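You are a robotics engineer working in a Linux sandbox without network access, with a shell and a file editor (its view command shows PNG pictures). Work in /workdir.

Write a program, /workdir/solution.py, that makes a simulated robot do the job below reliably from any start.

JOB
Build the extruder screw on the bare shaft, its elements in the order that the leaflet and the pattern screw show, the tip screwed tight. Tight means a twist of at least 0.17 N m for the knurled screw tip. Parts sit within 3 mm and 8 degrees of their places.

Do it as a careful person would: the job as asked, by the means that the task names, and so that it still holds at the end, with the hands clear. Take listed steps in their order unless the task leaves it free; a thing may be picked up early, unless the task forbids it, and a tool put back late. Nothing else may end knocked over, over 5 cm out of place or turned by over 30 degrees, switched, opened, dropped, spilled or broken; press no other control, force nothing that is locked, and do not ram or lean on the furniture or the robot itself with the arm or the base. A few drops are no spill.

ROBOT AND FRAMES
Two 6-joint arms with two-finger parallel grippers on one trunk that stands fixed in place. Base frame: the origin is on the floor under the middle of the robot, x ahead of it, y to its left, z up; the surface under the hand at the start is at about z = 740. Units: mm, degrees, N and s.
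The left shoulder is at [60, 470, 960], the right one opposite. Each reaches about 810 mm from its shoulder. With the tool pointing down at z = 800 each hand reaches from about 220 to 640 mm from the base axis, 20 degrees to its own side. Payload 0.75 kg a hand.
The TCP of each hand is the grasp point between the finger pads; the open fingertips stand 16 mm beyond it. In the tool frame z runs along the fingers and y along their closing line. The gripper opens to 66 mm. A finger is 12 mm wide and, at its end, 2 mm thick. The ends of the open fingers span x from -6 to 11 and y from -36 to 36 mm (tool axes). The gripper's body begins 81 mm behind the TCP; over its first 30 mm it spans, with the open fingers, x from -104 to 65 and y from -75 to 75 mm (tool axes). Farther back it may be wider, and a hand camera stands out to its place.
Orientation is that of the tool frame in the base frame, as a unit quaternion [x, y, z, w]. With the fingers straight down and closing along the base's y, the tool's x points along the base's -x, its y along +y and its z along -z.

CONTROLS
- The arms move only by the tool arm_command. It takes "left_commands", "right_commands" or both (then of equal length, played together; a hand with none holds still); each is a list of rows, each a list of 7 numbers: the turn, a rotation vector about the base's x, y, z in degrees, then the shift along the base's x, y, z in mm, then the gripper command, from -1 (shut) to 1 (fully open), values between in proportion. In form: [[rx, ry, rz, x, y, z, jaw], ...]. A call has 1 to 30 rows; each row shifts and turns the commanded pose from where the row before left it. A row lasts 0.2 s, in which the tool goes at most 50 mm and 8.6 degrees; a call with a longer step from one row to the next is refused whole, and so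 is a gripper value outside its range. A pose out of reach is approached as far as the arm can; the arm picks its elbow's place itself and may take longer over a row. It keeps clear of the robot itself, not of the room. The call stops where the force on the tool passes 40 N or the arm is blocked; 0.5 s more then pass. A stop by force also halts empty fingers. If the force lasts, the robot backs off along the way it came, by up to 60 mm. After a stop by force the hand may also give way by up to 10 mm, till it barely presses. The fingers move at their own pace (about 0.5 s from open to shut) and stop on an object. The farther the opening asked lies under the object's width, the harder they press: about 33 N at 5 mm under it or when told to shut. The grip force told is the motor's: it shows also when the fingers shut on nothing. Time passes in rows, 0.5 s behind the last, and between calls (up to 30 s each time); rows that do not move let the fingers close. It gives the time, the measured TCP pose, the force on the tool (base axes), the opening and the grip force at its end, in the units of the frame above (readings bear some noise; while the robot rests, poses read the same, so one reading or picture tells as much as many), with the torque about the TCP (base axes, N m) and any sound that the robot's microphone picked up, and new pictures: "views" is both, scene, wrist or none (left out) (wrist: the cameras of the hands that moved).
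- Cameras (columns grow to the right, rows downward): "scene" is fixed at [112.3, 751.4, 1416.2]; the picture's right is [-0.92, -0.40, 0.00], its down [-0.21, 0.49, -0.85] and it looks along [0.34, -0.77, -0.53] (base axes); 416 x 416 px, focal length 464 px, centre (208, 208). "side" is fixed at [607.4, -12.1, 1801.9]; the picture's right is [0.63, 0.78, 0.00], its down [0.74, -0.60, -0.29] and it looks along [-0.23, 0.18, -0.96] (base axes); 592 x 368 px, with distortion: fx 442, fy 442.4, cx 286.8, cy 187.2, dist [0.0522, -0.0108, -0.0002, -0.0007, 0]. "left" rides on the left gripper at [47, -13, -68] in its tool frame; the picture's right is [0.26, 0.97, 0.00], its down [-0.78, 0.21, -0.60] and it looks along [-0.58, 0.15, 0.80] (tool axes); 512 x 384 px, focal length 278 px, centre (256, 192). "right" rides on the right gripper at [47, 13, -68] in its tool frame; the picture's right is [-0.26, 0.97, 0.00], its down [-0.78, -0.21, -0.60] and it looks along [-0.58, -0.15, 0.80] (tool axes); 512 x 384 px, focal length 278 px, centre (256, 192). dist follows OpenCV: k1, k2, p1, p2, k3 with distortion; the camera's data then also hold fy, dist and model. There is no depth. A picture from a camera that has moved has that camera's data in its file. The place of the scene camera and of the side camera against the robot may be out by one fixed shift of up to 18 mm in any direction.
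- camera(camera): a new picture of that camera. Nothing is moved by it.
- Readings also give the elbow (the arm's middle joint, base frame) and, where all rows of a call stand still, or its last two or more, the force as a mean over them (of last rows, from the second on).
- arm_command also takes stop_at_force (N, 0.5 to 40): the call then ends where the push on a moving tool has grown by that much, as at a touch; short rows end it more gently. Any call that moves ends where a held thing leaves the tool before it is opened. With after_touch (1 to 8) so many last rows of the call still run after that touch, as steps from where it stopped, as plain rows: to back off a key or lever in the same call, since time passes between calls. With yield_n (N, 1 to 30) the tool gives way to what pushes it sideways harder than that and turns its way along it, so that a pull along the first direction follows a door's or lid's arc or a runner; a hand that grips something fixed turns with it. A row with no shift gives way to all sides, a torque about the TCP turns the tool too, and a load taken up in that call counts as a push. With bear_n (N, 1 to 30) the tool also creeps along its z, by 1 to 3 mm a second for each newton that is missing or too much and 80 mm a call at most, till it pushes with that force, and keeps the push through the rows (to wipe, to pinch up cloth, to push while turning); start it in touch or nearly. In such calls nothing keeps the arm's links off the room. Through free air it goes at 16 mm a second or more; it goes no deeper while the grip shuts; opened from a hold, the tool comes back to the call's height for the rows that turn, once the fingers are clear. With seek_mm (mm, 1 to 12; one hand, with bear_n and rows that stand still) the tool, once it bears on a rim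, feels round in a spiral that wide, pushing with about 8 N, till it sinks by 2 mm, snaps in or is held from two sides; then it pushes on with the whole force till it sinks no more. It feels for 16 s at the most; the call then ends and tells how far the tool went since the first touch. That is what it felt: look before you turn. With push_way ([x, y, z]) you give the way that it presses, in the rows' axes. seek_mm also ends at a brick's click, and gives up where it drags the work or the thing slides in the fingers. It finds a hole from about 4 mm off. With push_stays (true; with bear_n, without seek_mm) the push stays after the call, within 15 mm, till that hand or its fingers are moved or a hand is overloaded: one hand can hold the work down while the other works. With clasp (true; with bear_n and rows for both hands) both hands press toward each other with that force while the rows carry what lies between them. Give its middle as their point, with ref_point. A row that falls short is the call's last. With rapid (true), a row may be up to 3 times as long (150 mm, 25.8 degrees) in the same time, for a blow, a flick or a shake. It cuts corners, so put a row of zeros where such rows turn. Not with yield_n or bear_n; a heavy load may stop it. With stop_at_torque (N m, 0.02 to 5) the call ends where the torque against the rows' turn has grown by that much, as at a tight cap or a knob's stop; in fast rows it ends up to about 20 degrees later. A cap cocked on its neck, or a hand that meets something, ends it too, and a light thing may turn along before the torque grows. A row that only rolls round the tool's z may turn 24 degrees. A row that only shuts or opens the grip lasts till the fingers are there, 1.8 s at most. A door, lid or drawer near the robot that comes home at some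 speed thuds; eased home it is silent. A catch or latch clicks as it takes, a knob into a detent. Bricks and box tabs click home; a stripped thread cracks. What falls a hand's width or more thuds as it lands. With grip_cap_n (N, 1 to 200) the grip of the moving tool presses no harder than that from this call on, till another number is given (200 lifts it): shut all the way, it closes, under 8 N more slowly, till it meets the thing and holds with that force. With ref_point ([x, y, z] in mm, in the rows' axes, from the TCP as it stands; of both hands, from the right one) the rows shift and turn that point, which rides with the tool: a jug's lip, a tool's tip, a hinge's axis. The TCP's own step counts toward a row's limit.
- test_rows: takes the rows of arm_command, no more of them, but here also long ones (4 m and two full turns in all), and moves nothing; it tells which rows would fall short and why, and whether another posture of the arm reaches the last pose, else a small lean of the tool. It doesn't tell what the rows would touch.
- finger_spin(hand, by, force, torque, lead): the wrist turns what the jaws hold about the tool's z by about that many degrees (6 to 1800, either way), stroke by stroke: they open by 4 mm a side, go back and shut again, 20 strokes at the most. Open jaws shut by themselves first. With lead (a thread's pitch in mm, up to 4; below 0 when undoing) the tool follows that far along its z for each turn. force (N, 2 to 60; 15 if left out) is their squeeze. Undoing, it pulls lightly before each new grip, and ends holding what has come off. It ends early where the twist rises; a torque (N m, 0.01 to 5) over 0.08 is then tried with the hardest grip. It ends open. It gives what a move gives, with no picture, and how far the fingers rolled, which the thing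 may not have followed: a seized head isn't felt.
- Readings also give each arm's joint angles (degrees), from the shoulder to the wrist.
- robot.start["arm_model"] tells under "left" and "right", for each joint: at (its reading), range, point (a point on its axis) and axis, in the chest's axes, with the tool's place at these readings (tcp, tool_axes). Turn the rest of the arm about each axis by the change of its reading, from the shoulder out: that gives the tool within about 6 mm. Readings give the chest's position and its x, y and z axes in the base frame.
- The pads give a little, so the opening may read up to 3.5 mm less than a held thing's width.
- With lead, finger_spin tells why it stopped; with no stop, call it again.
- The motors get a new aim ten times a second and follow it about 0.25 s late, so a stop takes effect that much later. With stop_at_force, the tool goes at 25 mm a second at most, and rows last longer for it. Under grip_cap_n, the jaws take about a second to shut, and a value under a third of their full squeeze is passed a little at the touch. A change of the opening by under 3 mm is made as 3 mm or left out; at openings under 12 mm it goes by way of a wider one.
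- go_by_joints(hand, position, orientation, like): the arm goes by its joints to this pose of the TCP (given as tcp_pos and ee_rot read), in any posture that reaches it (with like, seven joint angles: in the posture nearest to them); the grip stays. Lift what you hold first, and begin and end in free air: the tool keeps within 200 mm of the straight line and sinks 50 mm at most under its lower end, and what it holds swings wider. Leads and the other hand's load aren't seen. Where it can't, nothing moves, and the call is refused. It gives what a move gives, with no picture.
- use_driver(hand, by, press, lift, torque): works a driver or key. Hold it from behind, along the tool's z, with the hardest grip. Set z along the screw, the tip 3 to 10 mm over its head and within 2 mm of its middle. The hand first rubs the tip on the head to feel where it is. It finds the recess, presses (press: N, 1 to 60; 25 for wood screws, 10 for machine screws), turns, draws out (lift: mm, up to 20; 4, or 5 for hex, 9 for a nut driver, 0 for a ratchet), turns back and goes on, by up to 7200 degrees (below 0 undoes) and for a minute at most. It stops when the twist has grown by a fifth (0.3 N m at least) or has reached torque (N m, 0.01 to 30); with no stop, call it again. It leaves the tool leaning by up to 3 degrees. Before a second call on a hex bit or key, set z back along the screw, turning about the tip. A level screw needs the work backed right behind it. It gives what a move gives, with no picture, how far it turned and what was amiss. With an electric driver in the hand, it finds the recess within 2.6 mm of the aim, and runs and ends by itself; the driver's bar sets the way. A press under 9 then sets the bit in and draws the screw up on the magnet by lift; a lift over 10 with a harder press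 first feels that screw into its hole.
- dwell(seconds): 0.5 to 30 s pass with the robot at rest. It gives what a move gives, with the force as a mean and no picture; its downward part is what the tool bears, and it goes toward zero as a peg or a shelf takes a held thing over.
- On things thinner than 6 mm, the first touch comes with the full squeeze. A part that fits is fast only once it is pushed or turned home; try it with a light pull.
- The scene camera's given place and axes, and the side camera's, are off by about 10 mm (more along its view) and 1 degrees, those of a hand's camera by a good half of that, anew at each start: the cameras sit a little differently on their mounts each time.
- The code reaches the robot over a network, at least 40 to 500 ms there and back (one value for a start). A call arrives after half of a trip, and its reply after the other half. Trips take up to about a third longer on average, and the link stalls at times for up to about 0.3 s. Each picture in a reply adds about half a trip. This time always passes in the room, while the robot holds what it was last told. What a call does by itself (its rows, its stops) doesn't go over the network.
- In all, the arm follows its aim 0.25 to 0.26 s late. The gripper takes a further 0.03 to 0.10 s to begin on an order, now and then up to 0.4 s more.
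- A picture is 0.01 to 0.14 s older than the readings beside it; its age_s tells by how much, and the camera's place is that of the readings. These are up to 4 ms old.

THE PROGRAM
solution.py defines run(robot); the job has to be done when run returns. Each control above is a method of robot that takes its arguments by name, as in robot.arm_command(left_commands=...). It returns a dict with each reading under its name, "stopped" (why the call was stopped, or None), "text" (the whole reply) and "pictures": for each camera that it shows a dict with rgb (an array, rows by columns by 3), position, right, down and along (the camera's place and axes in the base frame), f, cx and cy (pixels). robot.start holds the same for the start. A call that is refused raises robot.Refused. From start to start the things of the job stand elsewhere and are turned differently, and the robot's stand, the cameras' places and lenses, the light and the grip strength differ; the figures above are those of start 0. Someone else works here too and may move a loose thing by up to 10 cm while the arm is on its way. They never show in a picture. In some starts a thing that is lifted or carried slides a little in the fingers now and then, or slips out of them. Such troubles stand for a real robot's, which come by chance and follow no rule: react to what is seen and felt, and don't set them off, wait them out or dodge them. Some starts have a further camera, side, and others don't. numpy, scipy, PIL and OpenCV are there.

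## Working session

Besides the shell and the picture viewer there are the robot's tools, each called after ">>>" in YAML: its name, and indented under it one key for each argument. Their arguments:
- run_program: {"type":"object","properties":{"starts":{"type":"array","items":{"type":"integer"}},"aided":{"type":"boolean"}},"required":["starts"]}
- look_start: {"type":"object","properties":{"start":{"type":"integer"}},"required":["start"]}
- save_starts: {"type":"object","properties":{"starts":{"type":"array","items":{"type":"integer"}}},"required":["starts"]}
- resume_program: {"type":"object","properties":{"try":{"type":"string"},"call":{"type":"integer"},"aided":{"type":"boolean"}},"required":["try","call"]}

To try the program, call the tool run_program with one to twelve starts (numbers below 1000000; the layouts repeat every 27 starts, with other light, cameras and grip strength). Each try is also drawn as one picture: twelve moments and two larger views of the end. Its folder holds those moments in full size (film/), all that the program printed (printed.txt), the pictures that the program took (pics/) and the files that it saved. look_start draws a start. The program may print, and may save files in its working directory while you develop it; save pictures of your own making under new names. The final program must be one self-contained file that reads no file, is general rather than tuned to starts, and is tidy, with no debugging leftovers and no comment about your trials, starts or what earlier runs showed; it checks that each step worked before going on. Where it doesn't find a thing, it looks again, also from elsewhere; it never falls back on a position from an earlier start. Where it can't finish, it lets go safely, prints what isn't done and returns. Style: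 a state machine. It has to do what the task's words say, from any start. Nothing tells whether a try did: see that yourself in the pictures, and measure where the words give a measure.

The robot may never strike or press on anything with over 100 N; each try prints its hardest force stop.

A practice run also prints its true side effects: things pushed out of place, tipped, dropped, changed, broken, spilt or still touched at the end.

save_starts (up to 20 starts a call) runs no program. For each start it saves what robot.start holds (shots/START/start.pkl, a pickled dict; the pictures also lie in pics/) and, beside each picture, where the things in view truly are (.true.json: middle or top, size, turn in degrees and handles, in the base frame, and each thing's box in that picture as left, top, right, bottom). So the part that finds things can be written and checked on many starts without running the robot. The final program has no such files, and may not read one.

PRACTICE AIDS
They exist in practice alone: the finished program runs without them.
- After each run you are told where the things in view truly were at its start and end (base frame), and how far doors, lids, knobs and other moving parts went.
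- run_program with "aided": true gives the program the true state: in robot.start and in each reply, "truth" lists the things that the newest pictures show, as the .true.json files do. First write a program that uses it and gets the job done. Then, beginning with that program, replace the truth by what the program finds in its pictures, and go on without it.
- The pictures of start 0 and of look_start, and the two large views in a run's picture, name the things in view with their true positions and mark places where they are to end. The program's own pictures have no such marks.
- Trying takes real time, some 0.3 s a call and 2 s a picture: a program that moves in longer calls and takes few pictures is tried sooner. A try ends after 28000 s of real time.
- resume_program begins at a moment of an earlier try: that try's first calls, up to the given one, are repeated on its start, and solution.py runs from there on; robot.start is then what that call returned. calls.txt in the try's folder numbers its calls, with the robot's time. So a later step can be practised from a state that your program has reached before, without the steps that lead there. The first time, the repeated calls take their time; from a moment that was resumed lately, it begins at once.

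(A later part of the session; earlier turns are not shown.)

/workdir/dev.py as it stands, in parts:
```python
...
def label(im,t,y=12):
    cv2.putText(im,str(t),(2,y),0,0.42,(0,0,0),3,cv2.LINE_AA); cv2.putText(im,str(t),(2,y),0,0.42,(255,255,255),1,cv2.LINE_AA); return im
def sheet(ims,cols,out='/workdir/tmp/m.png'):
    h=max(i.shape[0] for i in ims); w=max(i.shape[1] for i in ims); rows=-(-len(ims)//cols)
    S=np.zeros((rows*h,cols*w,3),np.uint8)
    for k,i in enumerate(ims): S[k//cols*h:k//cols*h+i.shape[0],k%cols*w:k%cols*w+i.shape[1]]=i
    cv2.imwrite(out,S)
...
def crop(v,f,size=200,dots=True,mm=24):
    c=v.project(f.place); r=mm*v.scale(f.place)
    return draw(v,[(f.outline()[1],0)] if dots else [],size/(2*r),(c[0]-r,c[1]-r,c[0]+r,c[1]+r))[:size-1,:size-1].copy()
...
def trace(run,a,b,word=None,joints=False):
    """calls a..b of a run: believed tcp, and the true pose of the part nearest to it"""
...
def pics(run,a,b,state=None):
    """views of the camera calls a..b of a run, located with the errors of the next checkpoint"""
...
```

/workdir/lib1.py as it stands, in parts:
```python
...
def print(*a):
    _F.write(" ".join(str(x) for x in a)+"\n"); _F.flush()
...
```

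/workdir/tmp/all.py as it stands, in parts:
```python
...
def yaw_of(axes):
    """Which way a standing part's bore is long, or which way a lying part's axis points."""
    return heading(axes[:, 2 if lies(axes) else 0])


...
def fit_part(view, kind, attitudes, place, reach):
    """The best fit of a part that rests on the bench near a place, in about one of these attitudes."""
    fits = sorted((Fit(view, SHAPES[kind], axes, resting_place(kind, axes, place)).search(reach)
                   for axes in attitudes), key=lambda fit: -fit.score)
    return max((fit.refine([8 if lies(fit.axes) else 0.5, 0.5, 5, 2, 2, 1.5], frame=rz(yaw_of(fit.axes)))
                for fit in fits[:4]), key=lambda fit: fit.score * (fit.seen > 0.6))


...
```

>>> run_program:
  starts: [47,55,56,58,61,68,69,77,81]
  aided: true

```text
start 47: the program ran to its end; ended at 1797 s after 938 calls; force stops 0; side effects: none; picture: runs/041_start47/film.png
truly, at the start (base frame, mm): feed element middle [522.0, 385.0, 752.0], turned -170.0 degrees; feed element middle [342.0, -119.0, 752.0], turned -101.0 degrees; metering element middle [366.0, -257.0, 748.0], turned 46.0 degrees; kneading block middle [543.0, 144.0, 750.0], turned 12.0 degrees; kneading block middle [489.0, 8.0, 750.0], turned -95.0 degrees; reverse element middle [291.0, 26.0, 746.0], turned 127.0 degrees; feed element middle [285.0, -98.0, 752.0], turned 13.0 degrees; metering element middle [493.0, 63.0, 748.0], turned 20.0 degrees; toothed mixer middle [263.0, -28.0, 747.0], turned 74.0 degrees; metering element middle [359.0, -8.0, 748.0], turned 160.0 degrees; metering element middle [314.0, 102.0, 748.0], turned 66.0 degrees; knurled screw tip middle [291.0, 163.0, 752.0], turned -14.0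 degrees
truly, at the end (base frame, mm): feed element middle [390.0, 100.0, 776.0], turned -90.0 degrees; feed element middle [390.0, 100.0, 892.0], turned -93.0 degrees; metering element middle [390.0, 100.0, 958.0], turned 89.0 degrees; kneading block middle [390.0, 100.0, 838.0], turned -90.0 degrees; kneading block middle [390.0, 100.0, 858.0], turned -90.0 degrees; reverse element middle [390.0, 100.0, 874.0], turned 90.0 degrees; feed element middle [390.0, 100.0, 800.0], turned 90.0 degrees; metering element middle [390.0, 100.0, 942.0], turned 90.0 degrees; toothed mixer middle [390.0, 100.0, 927.0], turned 90.0 degrees; metering element middle [390.0, 100.0, 820.0], turned 90.0 degrees; metering element middle [390.0, 100.0, 912.0], turned 90.0 degrees; knurled screw tip middle [390.0, 100.0, 980.0], turned -81.0 degrees
The screw is built and its tip is tight.

start 55: the program ran to its end; ended at 1864 s after 952 calls; force stops 0; side effects: none; picture: runs/041_start55/film.png
truly, at the start (base frame, mm): feed element middle [485.0, 310.0, 752.0], turned -177.0 degrees; feed element middle [477.0, 111.0, 752.0], turned -139.0 degrees; metering element middle [287.0, 409.0, 748.0], turned -19.0 degrees; kneading block middle [506.0, 186.0, 750.0], turned -56.0 degrees; kneading block middle [292.0, 183.0, 750.0], turned 76.0 degrees; reverse element middle [211.0, 248.0, 746.0], turned 42.0 degrees; feed element middle [348.0, -155.0, 752.0], turned -170.0 degrees; metering element middle [258.0, 326.0, 748.0], turned -22.0 degrees; toothed mixer middle [361.0, 48.0, 747.0], turned -29.0 degrees; metering element middle [345.0, 316.0, 748.0], turned -115.0 degrees; metering element middle [543.0, 415.0, 748.0], turned 175.0 degrees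; knurled screw tip middle [289.0, -99.0, 752.0], turned 80.0 degrees
truly, at the end (base frame, mm): feed element middle [390.0, 200.0, 776.0], turned -90.0 degrees; feed element middle [390.0, 200.0, 800.0], turned 90.0 degrees; metering element middle [390.0, 200.0, 958.0], turned 89.0 degrees; kneading block middle [390.0, 200.0, 858.0], turned 90.0 degrees; kneading block middle [390.0, 200.0, 838.0], turned -90.0 degrees; reverse element middle [390.0, 200.0, 874.0], turned -90.0 degrees; feed element middle [390.0, 200.0, 892.0], turned 90.0 degrees; metering element middle [390.0, 200.0, 942.0], turned 90.0 degrees; toothed mixer middle [390.0, 200.0, 927.0], turned -90.0 degrees; metering element middle [390.0, 200.0, 912.0], turned -91.0 degrees; metering element middle [390.0, 200.0, 820.0], turned -90.0 degrees; knurled screw tip middle [390.0, 200.0, 980.0], turned 72.0 degrees
thread: left arm: stopped in row 5 (left hand): the held thing left the tool; the commanded pose is now the measured one
The screw is built and its tip is tight.

start 56: the program ran to its end; ended at 2048 s after 1050 calls; force stops 0; side effects: none; picture: runs/041_start56/film.png
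truly, at the start (base frame, mm): feed element middle [428.0, -79.0, 752.0], turned -94.0 degrees; feed element middle [572.0, 26.0, 752.0], turned 159.0 degrees; metering element middle [521.0, -111.0, 748.0], turned 70.0 degrees; kneading block middle [392.0, -167.0, 750.0], turned 179.0 degrees; kneading block middle [448.0, -157.0, 750.0], turned 46.0 degrees; reverse element middle [507.0, 130.0, 746.0], turned -151.0 degrees; feed element middle [395.0, -224.0, 752.0], turned 23.0 degrees; metering element middle [486.0, 211.0, 748.0], turned 109.0 degrees; toothed mixer middle [483.0, -57.0, 747.0], turned -96.0 degrees; metering element middle [301.0, 107.0, 748.0], turned 168.0 degrees; metering element middle [374.0, 46.0, 748.0], turned -134.0 degrees; knurled screw tip middle [610.0, 175.0, 752.0], turned -65.0 degrees
truly, at the end (base frame, mm): feed element middle [490.0, 50.0, 776.0], turned -90.0 degrees; feed element middle [490.0, 50.0, 892.0], turned -90.0 degrees; metering element middle [490.0, 50.0, 958.0], turned 90.0 degrees; kneading block middle [490.0, 50.0, 838.0], turned -90.0 degrees; kneading block middle [490.0, 50.0, 858.0], turned 90.0 degrees; reverse element middle [490.0, 50.0, 874.0], turned -89.0 degrees; feed element middle [490.0, 50.0, 800.0], turned -90.0 degrees; metering element middle [490.0, 50.0, 942.0], turned 90.0 degrees; toothed mixer middle [490.0, 50.0, 927.0], turned -91.0 degrees; metering element middle [490.0, 50.0, 820.0], turned -90.0 degrees; metering element middle [490.0, 50.0, 912.0], turned -91.0 degrees; knurled screw tip middle [490.0, 50.0, 980.0], turned 23.0 degrees
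pick: right arm: stopped in row 8 (right hand): the held thing left the tool; the commanded pose is now the measured one
pick: the feed is no longer where it was
The screw is built and its tip is tight.

start 58: the program ran to its end; ended at 1050 s after 586 calls; force stops 0; side effects: none; picture: runs/041_start58/film.png
truly, at the start (base frame, mm): feed element middle [230.0, 60.0, 752.0], turned -110.0 degrees; feed element middle [332.0, -186.0, 752.0], turned 97.0 degrees; metering element middle [201.0, -53.0, 748.0], turned -52.0 degrees; kneading block middle [308.0, 16.0, 750.0], turned 36.0 degrees; kneading block middle [370.0, 53.0, 750.0], turned -160.0 degrees; reverse element middle [474.0, 68.0, 746.0], turned -152.0 degrees; feed element middle [292.0, -124.0, 752.0], turned 145.0 degrees; metering element middle [258.0, 184.0, 748.0], turned 142.0 degrees; toothed mixer middle [487.0, -100.0, 747.0], turned 153.0 degrees; metering element middle [415.0, 139.0, 748.0], turned -109.0 degrees; metering element middle [330.0, 136.0, 748.0], turned 26.0 degrees; knurled screw tip middle [518.0, -200.0, 752.0], turned -42.0 degrees
truly, at the end (base frame, mm): feed element middle [390.0, -50.0, 891.0], turned 91.0 degrees; feed element middle [390.0, -50.0, 800.0], turned -89.0 degrees; metering element middle [390.0, -50.0, 820.0], turned -89.0 degrees; kneading block middle [390.0, -50.0, 838.0], turned 91.0 degrees; kneading block middle [390.0, -50.0, 857.0], turned -89.0 degrees; reverse element middle [390.0, -50.0, 873.0], turned -89.0 degrees; feed element middle [390.0, -50.0, 776.0], turned -90.0 degrees; metering element middle [390.0, -50.0, 957.0], turned -91.0 degrees; toothed mixer middle [390.0, -50.0, 926.0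], turned 91.0 degrees; metering element middle [390.0, -50.0, 941.0], turned -91.0 degrees; metering element middle [390.0, -50.0, 911.0], turned 91.0 degrees; knurled screw tip middle [518.0, -200.0, 752.0], turned -42.0 degrees
pick: the tip is no longer where it was
plan: no way to bring the tip to the shaft
plan: no way to bring the tip to the shaft
plan: no way to bring the tip to the shaft
plan: no way to bring the tip to the shaft
plan: no way to bring the tip to the shaft
plan: no way to bring the tip to the shaft
plan: no way to bring the tip to the shaft
plan: no way to bring the tip to the shaft
plan: no way to bring the tip to the shaft
plan: no way to bring the tip to the shaft
plan: no way to bring the tip to the shaft
Not done: fit the tip, tighten the tip.

start 61: the program ran to its end; ended at 1170 s after 688 calls; force stops 0; side effects: none; picture: runs/041_start61/film.png
truly, at the start (base frame, mm): feed element middle [547.0, 371.0, 752.0], turned -70.0 degrees; feed element middle [579.0, 163.0, 752.0], turned 24.0 degrees; metering element middle [344.0, -67.0, 748.0], turned 99.0 degrees; kneading block middle [361.0, 43.0, 750.0], turned 147.0 degrees; kneading block middle [358.0, -268.0, 750.0], turned -158.0 degrees; reverse element middle [587.0, -82.0, 746.0], turned 13.0 degrees; feed element middle [508.0, -277.0, 752.0], turned 66.0 degrees; metering element middle [655.0, 251.0, 748.0], turned -73.0 degrees; toothed mixer middle [471.0, -104.0, 747.0], turned -99.0 degrees; metering element middle [408.0, -39.0, 748.0], turned -108.0 degrees; metering element middle [500.0, 192.0, 748.0], turned 111.0 degrees; knurled screw tip middle [441.0, 216.0, 752.0], turned 127.0 degrees
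truly, at the end (base frame, mm): feed element middle [490.0, 0.0, 776.0], turned -91.0 degrees; feed element middle [490.0, 0.0, 800.0], turned 89.0 degrees; metering element middle [490.0, 0.0, 820.0], turned 89.0 degrees; reverse element middle [490.0, 0.0, 873.0], turned 88.0 degrees; feed element middle [490.0, 0.0, 891.0], turned 89.0 degrees; metering element middle [490.0, 0.0, 941.0], turned -90.0 degrees; toothed mixer middle [490.0, 0.0, 926.0], turned -91.0 degrees; metering element middle [490.0, 0.0, 911.0], turned -91.0 degrees; metering element middle [490.0, 0.0, 957.0], turned 92.0 degrees; knurled screw tip middle [452.0, 265.0, 752.0], turned -49.0 degrees
pick: right arm: stopped in row 8 (right hand): the held thing left the tool; the commanded pose is now the measured one
pick: right arm: stopped in row 5 (right hand): the held thing left the tool; the commanded pose is now the measured one
pick: the tip is no longer where it was
plan: no way to bring the tip to the shaft
plan: no way to bring the tip to the shaft
plan: no way to bring the tip to the shaft
plan: no way to bring the tip to the shaft
plan: no way to bring the tip to the shaft
plan: no way to bring the tip to the shaft
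plan: no way to bring the tip to the shaft
plan: no way to bring the tip to the shaft
plan: no way to bring the tip to the shaft
plan: no way to bring the tip to the shaft
Not done: fit the tip, tighten the tip.

start 68: the program ran to its end; ended at 1674 s after 945 calls; force stops 0; side effects: none; picture: runs/041_start68/film.png
truly, at the start (base frame, mm): feed element middle [400.0, 85.0, 752.0], turned -130.0 degrees; feed element middle [443.0, -368.0, 752.0], turned -97.0 degrees; metering element middle [280.0, 102.0, 748.0], turned 144.0 degrees; kneading block middle [370.0, -278.0, 750.0], turned 68.0 degrees; kneading block middle [541.0, -40.0, 750.0], turned 108.0 degrees; reverse element middle [363.0, 216.0, 746.0], turned -128.0 degrees; feed element middle [487.0, 35.0, 752.0], turned 66.0 degrees; metering element middle [550.0, 82.0, 748.0], turned -49.0 degrees; toothed mixer middle [376.0, -192.0, 747.0], turned -97.0 degrees; metering element middle [350.0, 145.0, 748.0], turned -75.0 degrees; metering element middle [479.0, -193.0, 748.0], turned 18.0 degrees; knurled screw tip middle [336.0, -118.0, 752.0], turned 0.0 degrees
truly, at the end (base frame, mm): feed element middle [440.0, -50.0, 800.0], turned -90.0 degrees; feed element middle [440.0, -50.0, 776.0], turned 90.0 degrees; metering element middle [440.0, -50.0, 912.0], turned 90.0 degrees; kneading block middle [440.0, -50.0, 838.0], turned -90.0 degrees; kneading block middle [440.0, -50.0, 858.0], turned 90.0 degrees; reverse element middle [440.0, -50.0, 874.0], turned -90.0 degrees; feed element middle [440.0, -50.0, 892.0], turned 90.0 degrees; metering element middle [440.0, -50.0, 958.0], turned -90.0 degrees; toothed mixer middle [440.0, -50.0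, 927.0], turned 91.0 degrees; metering element middle [440.0, -50.0, 942.0], turned -91.0 degrees; metering element middle [440.0, -50.0, 820.0], turned 91.0 degrees; knurled screw tip middle [440.0, -50.0, 980.0], turned 111.0 degrees
The screw is built and its tip is tight.

start 69: the program ran to its end; ended at 1686 s after 938 calls; force stops 0; side effects: none; picture: runs/041_start69/film.png
truly, at the start (base frame, mm): feed element middle [386.0, 201.0, 752.0], turned -152.0 degrees; feed element middle [556.0, -287.0, 752.0], turned -106.0 degrees; metering element middle [561.0, 165.0, 748.0], turned 125.0 degrees; kneading block middle [390.0, 119.0, 750.0], turned -153.0 degrees; kneading block middle [350.0, -368.0, 750.0], turned 32.0 degrees; reverse element middle [319.0, 51.0, 746.0], turned -24.0 degrees; feed element middle [320.0, -200.0, 752.0], turned -35.0 degrees; metering element middle [522.0, 10.0, 748.0], turned 85.0 degrees; toothed mixer middle [248.0, 55.0, 747.0], turned 176.0 degrees; metering element middle [321.0, -16.0, 748.0], turned 148.0 degrees; metering element middle [435.0, -113.0, 748.0], turned 11.0 degrees; knurled screw tip middle [553.0, -102.0, 752.0], turned -109.0 degrees
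truly, at the end (base frame, mm): feed element middle [440.0, 0.0, 892.0], turned -90.0 degrees; feed element middle [440.0, 0.0, 800.0], turned -90.0 degrees; metering element middle [440.0, 0.0, 942.0], turned 89.0 degrees; kneading block middle [440.0, 0.0, 838.0], turned -90.0 degrees; kneading block middle [440.0, 0.0, 858.0], turned 90.0 degrees; reverse element middle [440.0, 0.0, 874.0], turned -90.0 degrees; feed element middle [440.0, 0.0, 776.0], turned -90.0 degrees; metering element middle [440.0, 0.0, 958.0], turned 90.0 degrees; toothed mixer middle [440.0, 0.0, 927.0], turned -91.0 degrees; metering element middle [440.0, 0.0, 912.0], turned 90.0 degrees; metering element middle [440.0, 0.0, 820.0], turned 90.0 degrees; knurled screw tip middle [440.0, 0.0, 980.0], turned 146.0 degrees
The screw is built and its tip is tight.

start 77: the program ran to its end; ended at 2010 s after 945 calls; force stops 0; side effects: none; picture: runs/041_start77/film.png
truly, at the start (base frame, mm): feed element middle [388.0, 67.0, 752.0], turned 70.0 degrees; feed element middle [527.0, 237.0, 752.0], turned -170.0 degrees; metering element middle [556.0, 184.0, 748.0], turned -138.0 degrees; kneading block middle [625.0, 89.0, 750.0], turned -175.0 degrees; kneading block middle [313.0, 160.0, 750.0], turned 166.0 degrees; reverse element middle [606.0, 204.0, 746.0], turned 80.0 degrees; feed element middle [346.0, -50.0, 752.0], turned 54.0 degrees; metering element middle [314.0, 343.0, 748.0], turned 83.0 degrees; toothed mixer middle [496.0, -33.0, 747.0], turned 13.0 degrees; metering element middle [405.0, 230.0, 748.0], turned 92.0 degrees; metering element middle [396.0, 382.0, 748.0], turned 62.0 degrees; knurled screw tip middle [452.0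, 42.0, 752.0], turned -36.0 degrees
truly, at the end (base frame, mm): feed element middle [440.0, 150.0, 892.0], turned -91.0 degrees; feed element middle [440.0, 150.0, 776.0], turned -90.0 degrees; metering element middle [440.0, 150.0, 942.0], turned -91.0 degrees; kneading block middle [440.0, 150.0, 858.0], turned -90.0 degrees; kneading block middle [440.0, 150.0, 838.0], turned 90.0 degrees; reverse element middle [440.0, 150.0, 874.0], turned -91.0 degrees; feed element middle [440.0, 150.0, 800.0], turned 90.0 degrees; metering element middle [440.0, 150.0, 912.0], turned -88.0 degrees; toothed mixer middle [440.0, 150.0, 927.0], turned 89.0 degrees; metering element middle [440.0, 150.0, 958.0], turned -91.0 degrees; metering element middle [440.0, 150.0, 820.0], turned -90.0 degrees; knurled screw tip middle [440.0, 150.0, 980.0], turned 83.0 degrees
thread: left arm: stopped in row 5 (left hand): the held thing left the tool; the commanded pose is now the measured one
The screw is built and its tip is tight.

start 81: the program ran to its end; ended at 2033 s after 1000 calls; force stops 0; side effects: none; picture: runs/041_start81/film.png
truly, at the start (base frame, mm): feed element middle [485.0, 143.0, 752.0], turned -129.0 degrees; feed element middle [300.0, 29.0, 752.0], turned 28.0 degrees; metering element middle [443.0, 315.0, 748.0], turned -72.0 degrees; kneading block middle [337.0, 249.0, 750.0], turned 27.0 degrees; kneading block middle [227.0, 26.0, 750.0], turned 66.0 degrees; reverse element middle [366.0, -90.0, 746.0], turned 53.0 degrees; feed element middle [403.0, -23.0, 752.0], turned -144.0 degrees; metering element middle [404.0, 208.0, 748.0], turned -106.0 degrees; toothed mixer middle [258.0, 171.0, 747.0], turned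 8.0 degrees; metering element middle [476.0, 37.0, 748.0], turned 91.0 degrees; metering element middle [533.0, 159.0, 748.0], turned -173.0 degrees; knurled screw tip middle [474.0, -197.0, 752.0], turned -162.0 degrees
truly, at the end (base frame, mm): feed element middle [390.0, 100.0, 800.0], turned -90.0 degrees; feed element middle [390.0, 100.0, 776.0], turned 90.0 degrees; metering element middle [390.0, 100.0, 820.0], turned 90.0 degrees; kneading block middle [390.0, 100.0, 838.0], turned -90.0 degrees; kneading block middle [390.0, 100.0, 858.0], turned -91.0 degrees; reverse element middle [390.0, 100.0, 874.0], turned 89.0 degrees; feed element middle [390.0, 100.0, 892.0], turned -90.0 degrees; metering element middle [390.0, 100.0, 912.0], turned -90.0 degrees; toothed mixer middle [390.0, 100.0, 927.0], turned 90.0 degrees; metering element middle [390.0, 100.0, 958.0], turned 90.0 degrees; metering element middle [390.0, 100.0, 942.0], turned 90.0 degrees; knurled screw tip middle [390.0, 100.0, 980.0], turned -57.0 degrees
pick: left arm: stopped in row 5 (left hand): the held thing left the tool; the commanded pose is now the measured one
thread: the tip's thread doesn't take
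thread: the tip's thread doesn't take
The screw is built and its tip is tight.
```

```bash
cd /workdir; grep -h "^order" runs/041_*/out.txt | sed "s/.*)//" | tr '\n' ';'; echo; for s in 58 61; do echo == $s; grep -n "tip" runs/041_start$s/out.txt | grep -v TROUBLE | head -20 | cut -c1-170; tail -62 runs/041_start$s/out.txt | head -32 | cut -c1-170; done
```

```text
 73 40; 78 65; 77 30; 78 73; 77 39; 84 66; 78 39; 77 66; 89 23; 85 55; 97 35; 94 56; 88 23; 89 50; 86 27; 86 67; 90 26; 82 69;
== 58
8:inspect [ 510. -196.  750.] tip 112 0.47 0.15 [ 536.53 -184.58  750.29]
232:move right tip [ 535.8  -185.95  751.  ] [-0.69  0.25 -0.68] True 36.7 [320.  70. 750.]
234:sight tip 0.19 1.0 [ 4.33 -1.26 -0.19] [ 0.53 -0.14 -1.2 ]
238:inspect [ 535.8  -185.95  751.  ] tip 90 0.55 0.05 [ 551.18 -179.2   751.14]
239:inspect [ 551.18 -179.2   751.14] tip 90 0.39 0.04 [ 551.18 -179.2   751.14]
240:inspect [ 551.18 -179.2   751.14] tip 90 0.35 0.05 [ 551.18 -179.2   751.14]
hover [-0.47  0.95  3.79]
lower [389.14 -49.37 967.35] [-0.91 -0.01 -1.48] [0.4, -0.8, 3.8]
hover [-0.97  1.07  4.71]
lower [389.14 -49.37 952.  ] [ 0.34 -0.09  1.13] [2.1, -3.7, 4.8]
lower [389.14 -49.37 950.  ] [ 0.63 -0.16  1.44] [5.4, -11.1, 1.8]
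STATE check 525 77
check metering 0.48 [ 0.07  0.52 -0.22]
STATE gather 528 78
STATE plan 528 78
move right tip [ 535.8  -185.95  751.  ] [-0.69  0.25 -0.68] True 36.7 [320.  70. 750.]
STATE pick 528 81
sight tip 0.19 1.0 [ 4.33 -1.26 -0.19] [ 0.53 -0.14 -1.2 ]
TROUBLE the tip is no longer where it was
STATE recover 535 81
STATE gather 538 81
inspect [ 535.8  -185.95  751.  ] tip 90 0.55 0.05 [ 551.18 -179.2   751.14]
inspect [ 551.18 -179.2   751.14] tip 90 0.39 0.04 [ 551.18 -179.2   751.14]
inspect [ 551.18 -179.2   751.14] tip 90 0.35 0.05 [ 551.18 -179.2   751.14]
STATE plan 550 90
TROUBLE no way to bring the tip to the shaft
STATE recover 550 92
STATE gather 553 92
STATE plan 553 92
TROUBLE no way to bring the tip to the shaft
STATE recover 553 95
STATE gather 556 95
STATE plan 556 95
TROUBLE no way to bring the tip to the shaft
STATE recover 556 98
STATE gather 559 98
STATE plan 559 98
TROUBLE no way to bring the tip to the shaft
== 61
15:inspect [436. 222. 750.] tip 90 0.56 0.27 [435.23 216.85 753.62]
170:inspect [438.89 -32.52 752.4 ] tip 90 0.33 0.13 [465.17 -32.4  752.12]
171:inspect [465.17 -32.4  752.12] tip 90 0.38 0.19 [457.75 -26.56 752.34]
265:move left tip [434.25 215.77 752.3 ] [-0.  0. -1.] False 9.5 [440. 270. 750.]
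267:sight tip 0.47 1.0 [ 0.87 -0.65  0.19] [ 0.05 -0.01 -0.31]
268:sight tip 0.49 1.0 [-0.01 -0.36  0.71] [ 0.06 -0.1   1.71]
272:grip tip 0.51 0.51 0.58 [-0.1  -0.13 -0.07] [-0.03 -1.81 -0.05]
275:move right tip [457.59 -26.87 752.3 ] [ 0.31 -0.38 -0.87] True 24.5 [ 370. -100.  750.]
277:sight tip 0.2 1.0 [-1.47  7.48  0.04] [-0.02  0.01 -0.25]
281:inspect [457.59 -26.87 752.3 ] tip 112 0.53 0.18 [462.46 -14.52 749.84]
lower [483.34  -2.26 950.  ] [ 1.89 -0.58  5.86] [5.9, -9.7, 3.6]
STATE check 614 89
check metering 0.56 [-0.22 -0.02 -1.09]
STATE gather 617 89
STATE plan 617 89
move left tip [434.25 215.77 752.3 ] [-0.  0. -1.] False 9.5 [440. 270. 750.]
STATE pick 617 91
sight tip 0.47 1.0 [ 0.87 -0.65  0.19] [ 0.05 -0.01 -0.31]
sight tip 0.49 1.0 [-0.01 -0.36  0.71] [ 0.06 -0.1   1.71]
at grasp [ 2.02 -1.5   0.59] [ 0.28 -0.29  0.25] [5.9, -3.6, -6.2]
lifted 22.6
STATE set_down 634 91
grip tip 0.51 0.51 0.58 [-0.1  -0.13 -0.07] [-0.03 -1.81 -0.05]
STATE gather 641 92
STATE plan 641 92
move right tip [457.59 -26.87 752.3 ] [ 0.31 -0.38 -0.87] True 24.5 [ 370. -100.  750.]
STATE pick 641 95
sight tip 0.2 1.0 [-1.47  7.48  0.04] [-0.02  0.01 -0.25]
TROUBLE the tip is no longer where it was
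STATE recover 648 95
STATE gather 651 95
inspect [457.59 -26.87 752.3 ] tip 112 0.53 0.18 [462.46 -14.52 749.84]
STATE plan 655 98
TROUBLE no way to bring the tip to the shaft
STATE recover 655 100
STATE gather 658 100
STATE plan 658 100
TROUBLE no way to bring the tip to the shaft
STATE recover 658 102
STATE gather 661 102
STATE plan 661 102
TROUBLE no way to bring the tip to the shaft
```

```bash
cd /workdir; grep -n "STATE" runs/041_start58/out.txt | head -6; sed -n 1,24p runs/041_start58/out.txt | cut -c1-150; sed -n 160,180p runs/041_start61/out.txt | cut -c1-150;  sed -n 270,275p runs/041_start61/out.txt; cat > tmp/k.py <<'E'
from dev import *
ims=[]
for run,a,b,P,pitch in (('041_start58',538,550,[551.18,-179.2,751],90),('041_start61',651,655,[462.46,-14.52,749.84],112)):
    job,V=pics(run,a,b)
    part=[p for p in job.bench.parts if p.kind=='tip']; print([(p.place,yaw_of(p.axes)) for p in part])
    for v in V:
        f=fit_part(v,'tip',[part[-1].axes],part[-1].place,3); ims.append(label(crop(v,f,380,mm=55),f'{run} {f.score:.2f}'))
sheet(ims,4)
E
./py tmp/k.py
```

```text
1:STATE survey 0 0
3:STATE read_pattern 63 21
6:STATE scan 70 22
7:STATE gather 70 22
22:STATE plan 115 61
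24:STATE pick 115 61
STATE survey 0 0
station [390.25 -49.47 750.  ] -0.17360842874223215 [ 571.53 -190.98  750.  ] [628.91  34.61 740.  ] 8.026402550769243
STATE read_pattern 63 21
order ('feed', 'feed', 'metering', 'kneading', 'kneading', 'reverse', 'feed', 'metering', 'mixer', 'metering', 'metering') 78 39
order ('feed', 'feed', 'metering', 'kneading', 'kneading', 'reverse', 'feed', 'metering', 'mixer', 'metering', 'metering') 77 66
STATE scan 70 22
STATE gather 70 22
inspect [ 510. -196.  750.] tip 112 0.47 0.15 [ 536.53 -184.58  750.29]
inspect [ 486. -100.  750.] mixer 0 0.47 0.05 [ 487.41 -100.57  747.28]
inspect [ 487.41 -100.57  747.28] mixer 0 0.52 0.19 [ 487.41 -100.57  747.28]
bore [0.55 0.57 0.53 0.79]
inspect [ 332. -188.  750.] feed 0 0.61 0.16 [ 330.97 -184.76  752.34]
inspect [ 292. -122.  750.] feed 0 0.64 0.2 [ 290.91 -122.68  751.91]
inspect [200. -54. 750.] metering 0 0.69 0.13 [201.2  -51.66 748.91]
inspect [310.  18. 750.] kneading 0 0.52 0.14 [307.78  17.44 750.15]
inspect [370.  54. 750.] kneading 0 0.57 0.22 [369.02  53.98 750.02]
inspect [332. 136. 750.] metering 0 0.63 0.23 [329.3  136.89 748.01]
inspect [414. 140. 750.] metering 0 0.69 0.22 [414.82 139.07 748.84]
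inspect [472.  66. 750.] reverse 0 0.54 0.3 [473.5   68.43 745.74]
inspect [258. 184. 750.] metering 0 0.57 0.18 [257.48 183.45 748.26]
inspect [230.  62. 750.] feed 0 0.55 0.22 [228.97  61.06 753.13]
STATE plan 115 61
move right feed [ 291.17 -122.51  752.  ] [-0.25  0.04 -0.97] False 1.9 None
STATE pick 115 61
STATE plan 392 70
move right metering [401.39 -41.97 748.  ] [ 0.29 -0.5  -0.82] False 2.7 None
STATE pick 392 70
sight metering 0.65 1.0 [-0.04  1.51  0.5 ] [ 0.04 -0.02  0.37]
sight metering 0.63 1.0 [0.15 0.94 0.16] [-0.07  0.13  0.19]
at grasp [-0.25 -0.24 -0.35] [0.1  0.65 0.16] [3.9, 6.2, -6.7]
TROUBLE right arm: stopped in row 8 (right hand): the held thing left the tool; the commanded pose is now the measured one
STATE recover 409 70
STATE gather 412 70
inspect [385.   -44.02 750.  ] metering 90 0.26 0.03 [438.89 -32.52 752.4 ]
inspect [438.89 -32.52 752.4 ] tip 90 0.33 0.13 [465.17 -32.4  752.12]
inspect [465.17 -32.4  752.12] tip 90 0.38 0.19 [457.75 -26.56 752.34]
STATE search 422 78
STATE gather 434 79
inspect [360.  30. 750.] metering 0 0.74 0.22 [359.73  27.47 748.76]
STATE plan 437 81
move right metering [359.75  26.98 748.  ] [ 0.44 -0.37 -0.82] False 3.1 None
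STATE pick 437 81
sight metering 0.66 1.0 [0.43 0.49 0.27] [ 0.03  0.03 -0.99]
sight metering 0.63 1.0 [0.21 0.57 0.31] [-0.15  0.   -0.28]
at grasp [-0.2  -0.02  0.71] [0.2  0.27 0.28] [-4.6, -5.5, 6.1]
lifted 22.6
STATE set_down 634 91
grip tip 0.51 0.51 0.58 [-0.1  -0.13 -0.07] [-0.03 -1.81 -0.05]
STATE gather 641 92
STATE plan 641 92
move right tip [457.59 -26.87 752.3 ] [ 0.31 -0.38 -0.87] True 24.5 [ 370. -100.  750.]
[(array([ 551.12, -179.54,  752.3 ]), np.float64(-0.34389497952514425))]
[(array([462.66, -14.86, 751.  ]), np.float64(0.260767759187038))]
```

View /workdir/tmp/m.png

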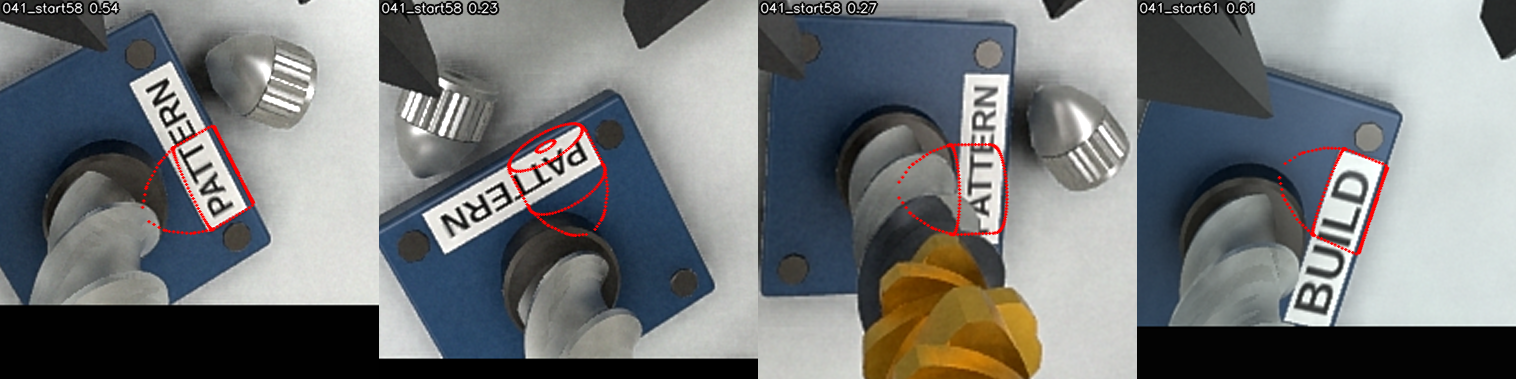

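```bash
cd /workdir; awk '/move .* tip/{p=1} /STATE tighten/{p=0} p' runs/041_start81/out.txt | cut -c1-160
```

```text
move right tip [ 474.33 -194.05  752.3 ] [-0.57 -0.   -0.82] False 4.6 None
STATE pick 534 77
sight tip 0.45 1.0 [ 0.04 -0.68  0.74] [0.18 0.   3.45]
sight tip 0.41 1.0 [-0.33 -0.15  0.26] [-0.15  0.    2.11]
at grasp [-0.12  0.82 -0.06] [ 0.   -0.09  0.22] [-5.6, -3.6, 5.5]
lifted 22.7
STATE thread 549 77
grip tip 0.5 0.5 0.6 [ 0.66  0.1  -0.55] [ 0.02 -0.05  0.01]
grip tip 0.58 0.58 0.61 [ 0.76  0.14 -0.21] [ 0.03  0.32 -0.  ]
shaft [390.22 102.71 750.  ] [-0.1  -0.14  0.24]
hover [0.49 0.98 5.76]
lower [390.12 102.57 969.44] [-0.26  1.88  8.07] [-0.3, -0.2, 7.8]
spiral 0 [-0.22  1.43  1.45] [5.1, 13.4, -0.1]
spiral 180 [-0.32  0.75 -0.07] [-6.5, -15.2, 2.0]
spiral 360 [-0.5  -0.21 -2.19] [7.8, 17.7, -0.2]
lower [389.62 102.36 971.05] [0.27 0.23 2.8 ] [-4.3, -15.1, -1.0]
lower [389.89 102.59 981.85] [ 0.27 -0.1   0.37] [-2.3, -7.7, -5.2]
TROUBLE the tip's thread doesn't take
STATE recover 567 78
STATE thread 569 78
grip tip 0.57 0.57 0.63 [0.38 0.22 0.06] [-0.17  3.73  0.64]
grip tip 0.66 0.66 0.63 [ 0.2   0.23 -0.16] [ 0.01  0.97 -0.01]
shaft [390.2  102.68 750.  ] [-0.09 -0.09  0.21]
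hover [-0.28  0.31  5.06]
lower [390.11 102.59 969.41] [0.42 1.32 5.65] [-1.1, 2.2, 7.6]
spiral 0 [ 0.26 -0.   -2.56] [5.3, 15.0, -1.6]
lower [390.37 102.59 970.65] [-0.14  0.31  2.92] [-4.5, -14.6, 2.0]
lower [390.22 102.9  981.57] [0.6  0.38 1.65] [1.6, 6.0, -4.8]
TROUBLE the tip's thread doesn't take
STATE recover 581 79
STATE set_down 583 79
grip tip 0.5 0.5 0.63 [0.25 0.08 0.03] [ 0.03  2.44 -0.08]
STATE gather 592 79
inspect [ 473.78 -194.34  750.  ] tip 112 0.54 0.16 [ 472.5  -196.03  750.66]
STATE plan 595 81
move right tip [ 473.47 -196.4   751.  ] [-0.57  0.   -0.82] False 12.2 [260. -10. 750.]
STATE pick 595 83
sight tip 0.38 1.0 [-1.48  2.42  0.28] [-1.35 -0.04  1.18]
sight tip 0.41 1.0 [-0.79  1.45 -0.54] [-0.78  0.18  0.23]
at grasp [-0.35  0.73  0.23] [-0.31  0.82 -0.05] [-5.7, -4.0, 4.1]
lifted 23.0
STATE set_down 609 83
grip tip 0.49 0.49 0.75 [ 0.45  0.39 -0.63] [ 0.02  0.08 -0.  ]
STATE gather 617 83
inspect [260. -10. 750.] tip 0 0.49 0.2 [270.6  -21.65 756.11]
STATE plan 620 85
move left tip [270.56 -20.83 754.5 ] [ 0. -0. -1.] False 2.1 None
STATE pick 620 85
sight tip 0.49 1.0 [ 1.78  0.36 -1.14] [0.18 0.02 0.  ]
sight tip 0.49 1.0 [ 0.77  0.22 -0.41] [0.17 0.12 0.  ]
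at grasp [ 0.62 -0.67  0.43] [ 0.38  0.   -0.31] [-2.5, 4.5, 2.4]
lifted 22.7
STATE thread 637 86
grip tip 0.67 0.67 0.57 [ 0.47  0.05 -0.86] [-0.08  2.19  0.17]
grip tip 0.69 0.69 0.58 [ 0.17  0.08 -0.23] [-0.08  0.54  0.04]
shaft [389.6  102.29 750.  ] [0.1  0.08 0.07]
hover [0.22 0.29 5.37]
lower [389.7  102.37 969.27] [ 0.64 -0.49  4.13] [7.0, -8.5, 9.0]
lower [390.35 101.88 970.4 ] [-0.59  0.65  0.49] [-3.8, 3.3, -4.6]
lower [389.75 102.52 978.89] [-0.49  0.28 -7.46] [-7.0, 7.6, -27.0]
STATE check 651 86
check tip 0.67 [-0.68 -0.43  0.49]
```

```bash
cd /workdir; cat > tmp/k.py <<'E'
from dev import *
trace('041_start81',556,567); trace('041_start81',574,582); trace('041_start81',643,652)
E
./py tmp/k.py | cut -c1-190; for d in runs/03[7-9]_* runs/041_*; do echo $(basename $d) $(awk '/move .* tip/{p=1} /STATE tighten/{p=0} p' $d/out.txt | grep -E "^(spiral|lower|TROUBLE)" | sed -E 's/^lower \[[^]]*\] \[ *[^ ]+ +[^ ]+ +([^] ]+) *\].*/L\1/; s/^spiral [0-9]+ \[ *[^ ]+ +[^ ]+ +([^] ]+) *\].*/s\1/; s/TROUBLE.*/T/' | tr '\n' ' '); done
```

```text
557 camera
558 6 r [383.76  98.3  999.57] az 30.2 lean 55.4 roll 0.2 22.7 [ 5.  12.  -2.9] ('knur', [392.0, 101.0, 994.0], -151.0, 2) 
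559 1 r [ 383.95   99.05 1000.7 ] az 30.0 lean 55.8 roll 0.6 22.7 [ 1.5  4.6 -0.4] ('knur', [392.0, 102.0, 995.0], -151.0, 2) 
560 1 r [ 384.3    98.98 1001.21] az 30.0 lean 55.9 roll 0.5 22.7 [ 6.6 13.2 -1.9] ('knur', [393.0, 102.0, 996.0], -151.0, 2) 
561 1 r [ 383.63   98.74 1000.62] az 30.1 lean 56.0 roll 0.5 22.7 [ 6.8 14.5 -2.1] ('knur', [392.0, 102.0, 995.0], -151.0, 2) 
562 5 r [382.79  99.59 996.08] az 30.3 lean 56.4 roll 0.4 22.7 [-0.3 -0.2  7.8] ('knur', [391.0, 102.0, 991.0], -151.0, 3) 
563 6 r [382.87  99.16 996.28] az 30.2 lean 56.2 roll 0.5 22.7 [ 5.1 13.4 -0.1] ('knur', [391.0, 102.0, 991.0], -151.0, 2) 
564 6 r [382.84  98.66 994.84] az 30.5 lean 55.8 roll -0.0 22.7 [ -6.5 -15.2   2. ] ('knur', [391.0, 101.0, 989.0], -151.0, 1) 
565 6 r [382.71  97.65 992.72] az 30.1 lean 55.7 roll 0.4 22.7 [ 7.8 17.7 -0.2] ('knur', [391.0, 100.0, 987.0], -151.0, 6) 
566 8 r [382.2   99.52 992.5 ] az 18.2 lean 55.7 roll 0.3 22.7 [ -4.3 -15.1  -1. ] ('knur', [391.0, 100.0, 987.0], -162.0, 6) 
567 4 r [ 382.51   99.5  1000.9 ] az 18.0 lean 55.5 roll 0.2 22.7 [-2.3 -7.7 -5.2] ('knur', [391.0, 100.0, 996.0], -163.0, 6) 
575 1 r [ 377.74  111.13 1012.04] az 30.3 lean 55.3 roll 0.5 22.7 [ -4.7 -13.7  -2.3] ('knur', [386.0, 114.0, 1007.0], -150.0, 6) 
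576 camera
577 7 r [381.8   98.09 999.09] az 30.3 lean 59.9 roll 0.4 22.7 [ 5.5 15.4 -1.9] ('knur', [391.0, 101.0, 994.0], -150.0, 1) 
578 4 r [382.32  99.05 992.79] az 30.5 lean 60.4 roll 0.1 22.7 [-1.1  2.2  7.6] ('knur', [391.0, 101.0, 989.0], -150.0, 3) 
579 6 r [382.2   97.78 991.4 ] az 30.2 lean 60.2 roll 0.2 22.7 [ 5.3 15.  -1.6] ('knur', [391.0, 100.0, 987.0], -150.0, 5) 
580 8 r [381.31  99.81 991.34] az 18.2 lean 60.1 roll 0.5 22.7 [ -4.5 -14.6   2. ] ('knur', [391.0, 100.0, 987.0], -162.0, 5) 
581 4 r [ 381.92  100.26 1001.01] az 18.0 lean 60.0 roll 0.4 22.7 [ 1.6  6.  -4.8] ('knur', [391.0, 101.0, 996.0], -162.0, 5) 
582 4 r [ 382.09  100.71 1012.43] az 17.8 lean 59.7 roll 0.6 22.7 [ 0.6  2.  -6.3] ('knur', [391.0, 101.0, 1008.0], -162.0, 6) 
644 1 l [ 378.27  123.24 1009.24] az -269.9 lean -0.0 roll -0.2 22.7 [10.6 -9.3  1.1] ('knur', [379.0, 119.0, 1004.0], 98.0, 0) 
645 camera
646 8 l [ 389.9   103.46 1001.71] az -269.6 lean 2.7 roll -0.1 22.7 [-4.1  5.3 -1.9] ('knur', [390.0, 100.0, 997.0], 99.0, 3) 
647 5 l [390.27 102.8  993.66] az -269.7 lean 2.4 roll -0.2 22.7 [ 7.  -8.5  9. ] ('knur', [391.0, 99.0, 989.0], 99.0, 2) 
648 8 l [390.   103.29 991.16] az 78.3 lean 2.8 roll 0.2 22.7 [-3.8  3.3 -4.6] ('knur', [390.0, 100.0, 986.0], 84.0, 0) 
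649 3 l [389.52 103.49 991.7 ] az 78.4 lean 3.0 roll 0.3 22.7 [ -7.    7.6 -27. ] ('knur', [390.0, 100.0, 986.0], 84.0, 0) 
650 1 l [ 389.73  104.17 1000.26] az 78.4 lean 2.5 roll -0.2 43.5 [ 2.7 -1.5 -4.1] ('knur', [390.0, 100.0, 986.0], 84.0, 0) 
651 7 l [ 389.58  103.78 1041.22] az 78.5 lean 2.6 roll -0.4 43.5 [-9.2 10.4 -5.6] ('knur', [390.0, 100.0, 986.0], 84.0, 0) 
652 19 l [ 340.67   95.05 1068.33] az 0.0 lean 35.0 roll -0.2 43.5 [ 4.6 -9.8  3.3] ('knur', [390.0, 100.0, 986.0], 84.0, 0) 
037_start15 L3.63 L2.92 L-6.06
037_start2 L-1.4 L0.85 L-7.36 T L11.16 s-1.87 L-1.99 L3.57 T L4.52 L0.46 L-3.55 T L2.53 L3.44 L-7.56
037_start4 L2.76 L2.82 L-7.78
037_start8 T L-8.8 L3.33 L1.19 T L3.37 L3.34 L1.26 T L-7.46 L3.26 L-5.83 T
038_start11 L2.88 L3.03 L-7.43
038_start12 L2.77 L3.04 L-7.92
038_start13 L3.48 L2.7 L-7.7
038_start16 L3.12 L2.59 L-7.87
038_start17 L2.52 L2.96 L-7.87
038_start3 L3.19 L2.78 L-7.82
038_start5 L5.31 s-3.46 L2.7 L-7.07
038_start6 L3.25 L3.09 L-7.26
038_start9 L2.87 L3.26 L-7.88
039_start18 L5.98 s-3.49 L2.91 L-7.78
039_start19 T L3.68 L2.94 L-7.38
039_start20 L3.26 L2.72 L-7.79
039_start21 L4.42 L3.05 L-7.44
039_start22 L2.76 L2.91 L-7.79
039_start24 L3.02 L2.73 L-7.23
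039_start25 L6.87 s0.19 s-3.68 L2.84 L-7.66
039_start26 L3.49 L2.98 L-7.93
039_start8 L2.77 L3.31 L-7.94
041_start47 L3.38 L2.87 L-7.76
041_start55 L2.12 L2.97 L-7.73
041_start56 L5.39 s-3.92 L2.99 L-7.64
041_start58 T T T T T T T T T T T T
041_start61 T T T T T T T T T T T
041_start68 L3.24 L3.1 L-7.83
041_start69 L5.91 s-2.48 L1.84 L-7.86
041_start77 L5.71 s-3.6 L3.04 L-7.79
041_start81 L8.07 s1.45 s-0.07 s-2.19 L2.8 L0.37 T L5.65 s-2.56 L2.92 L1.65 T L4.13 L0.49 L-7.46
```

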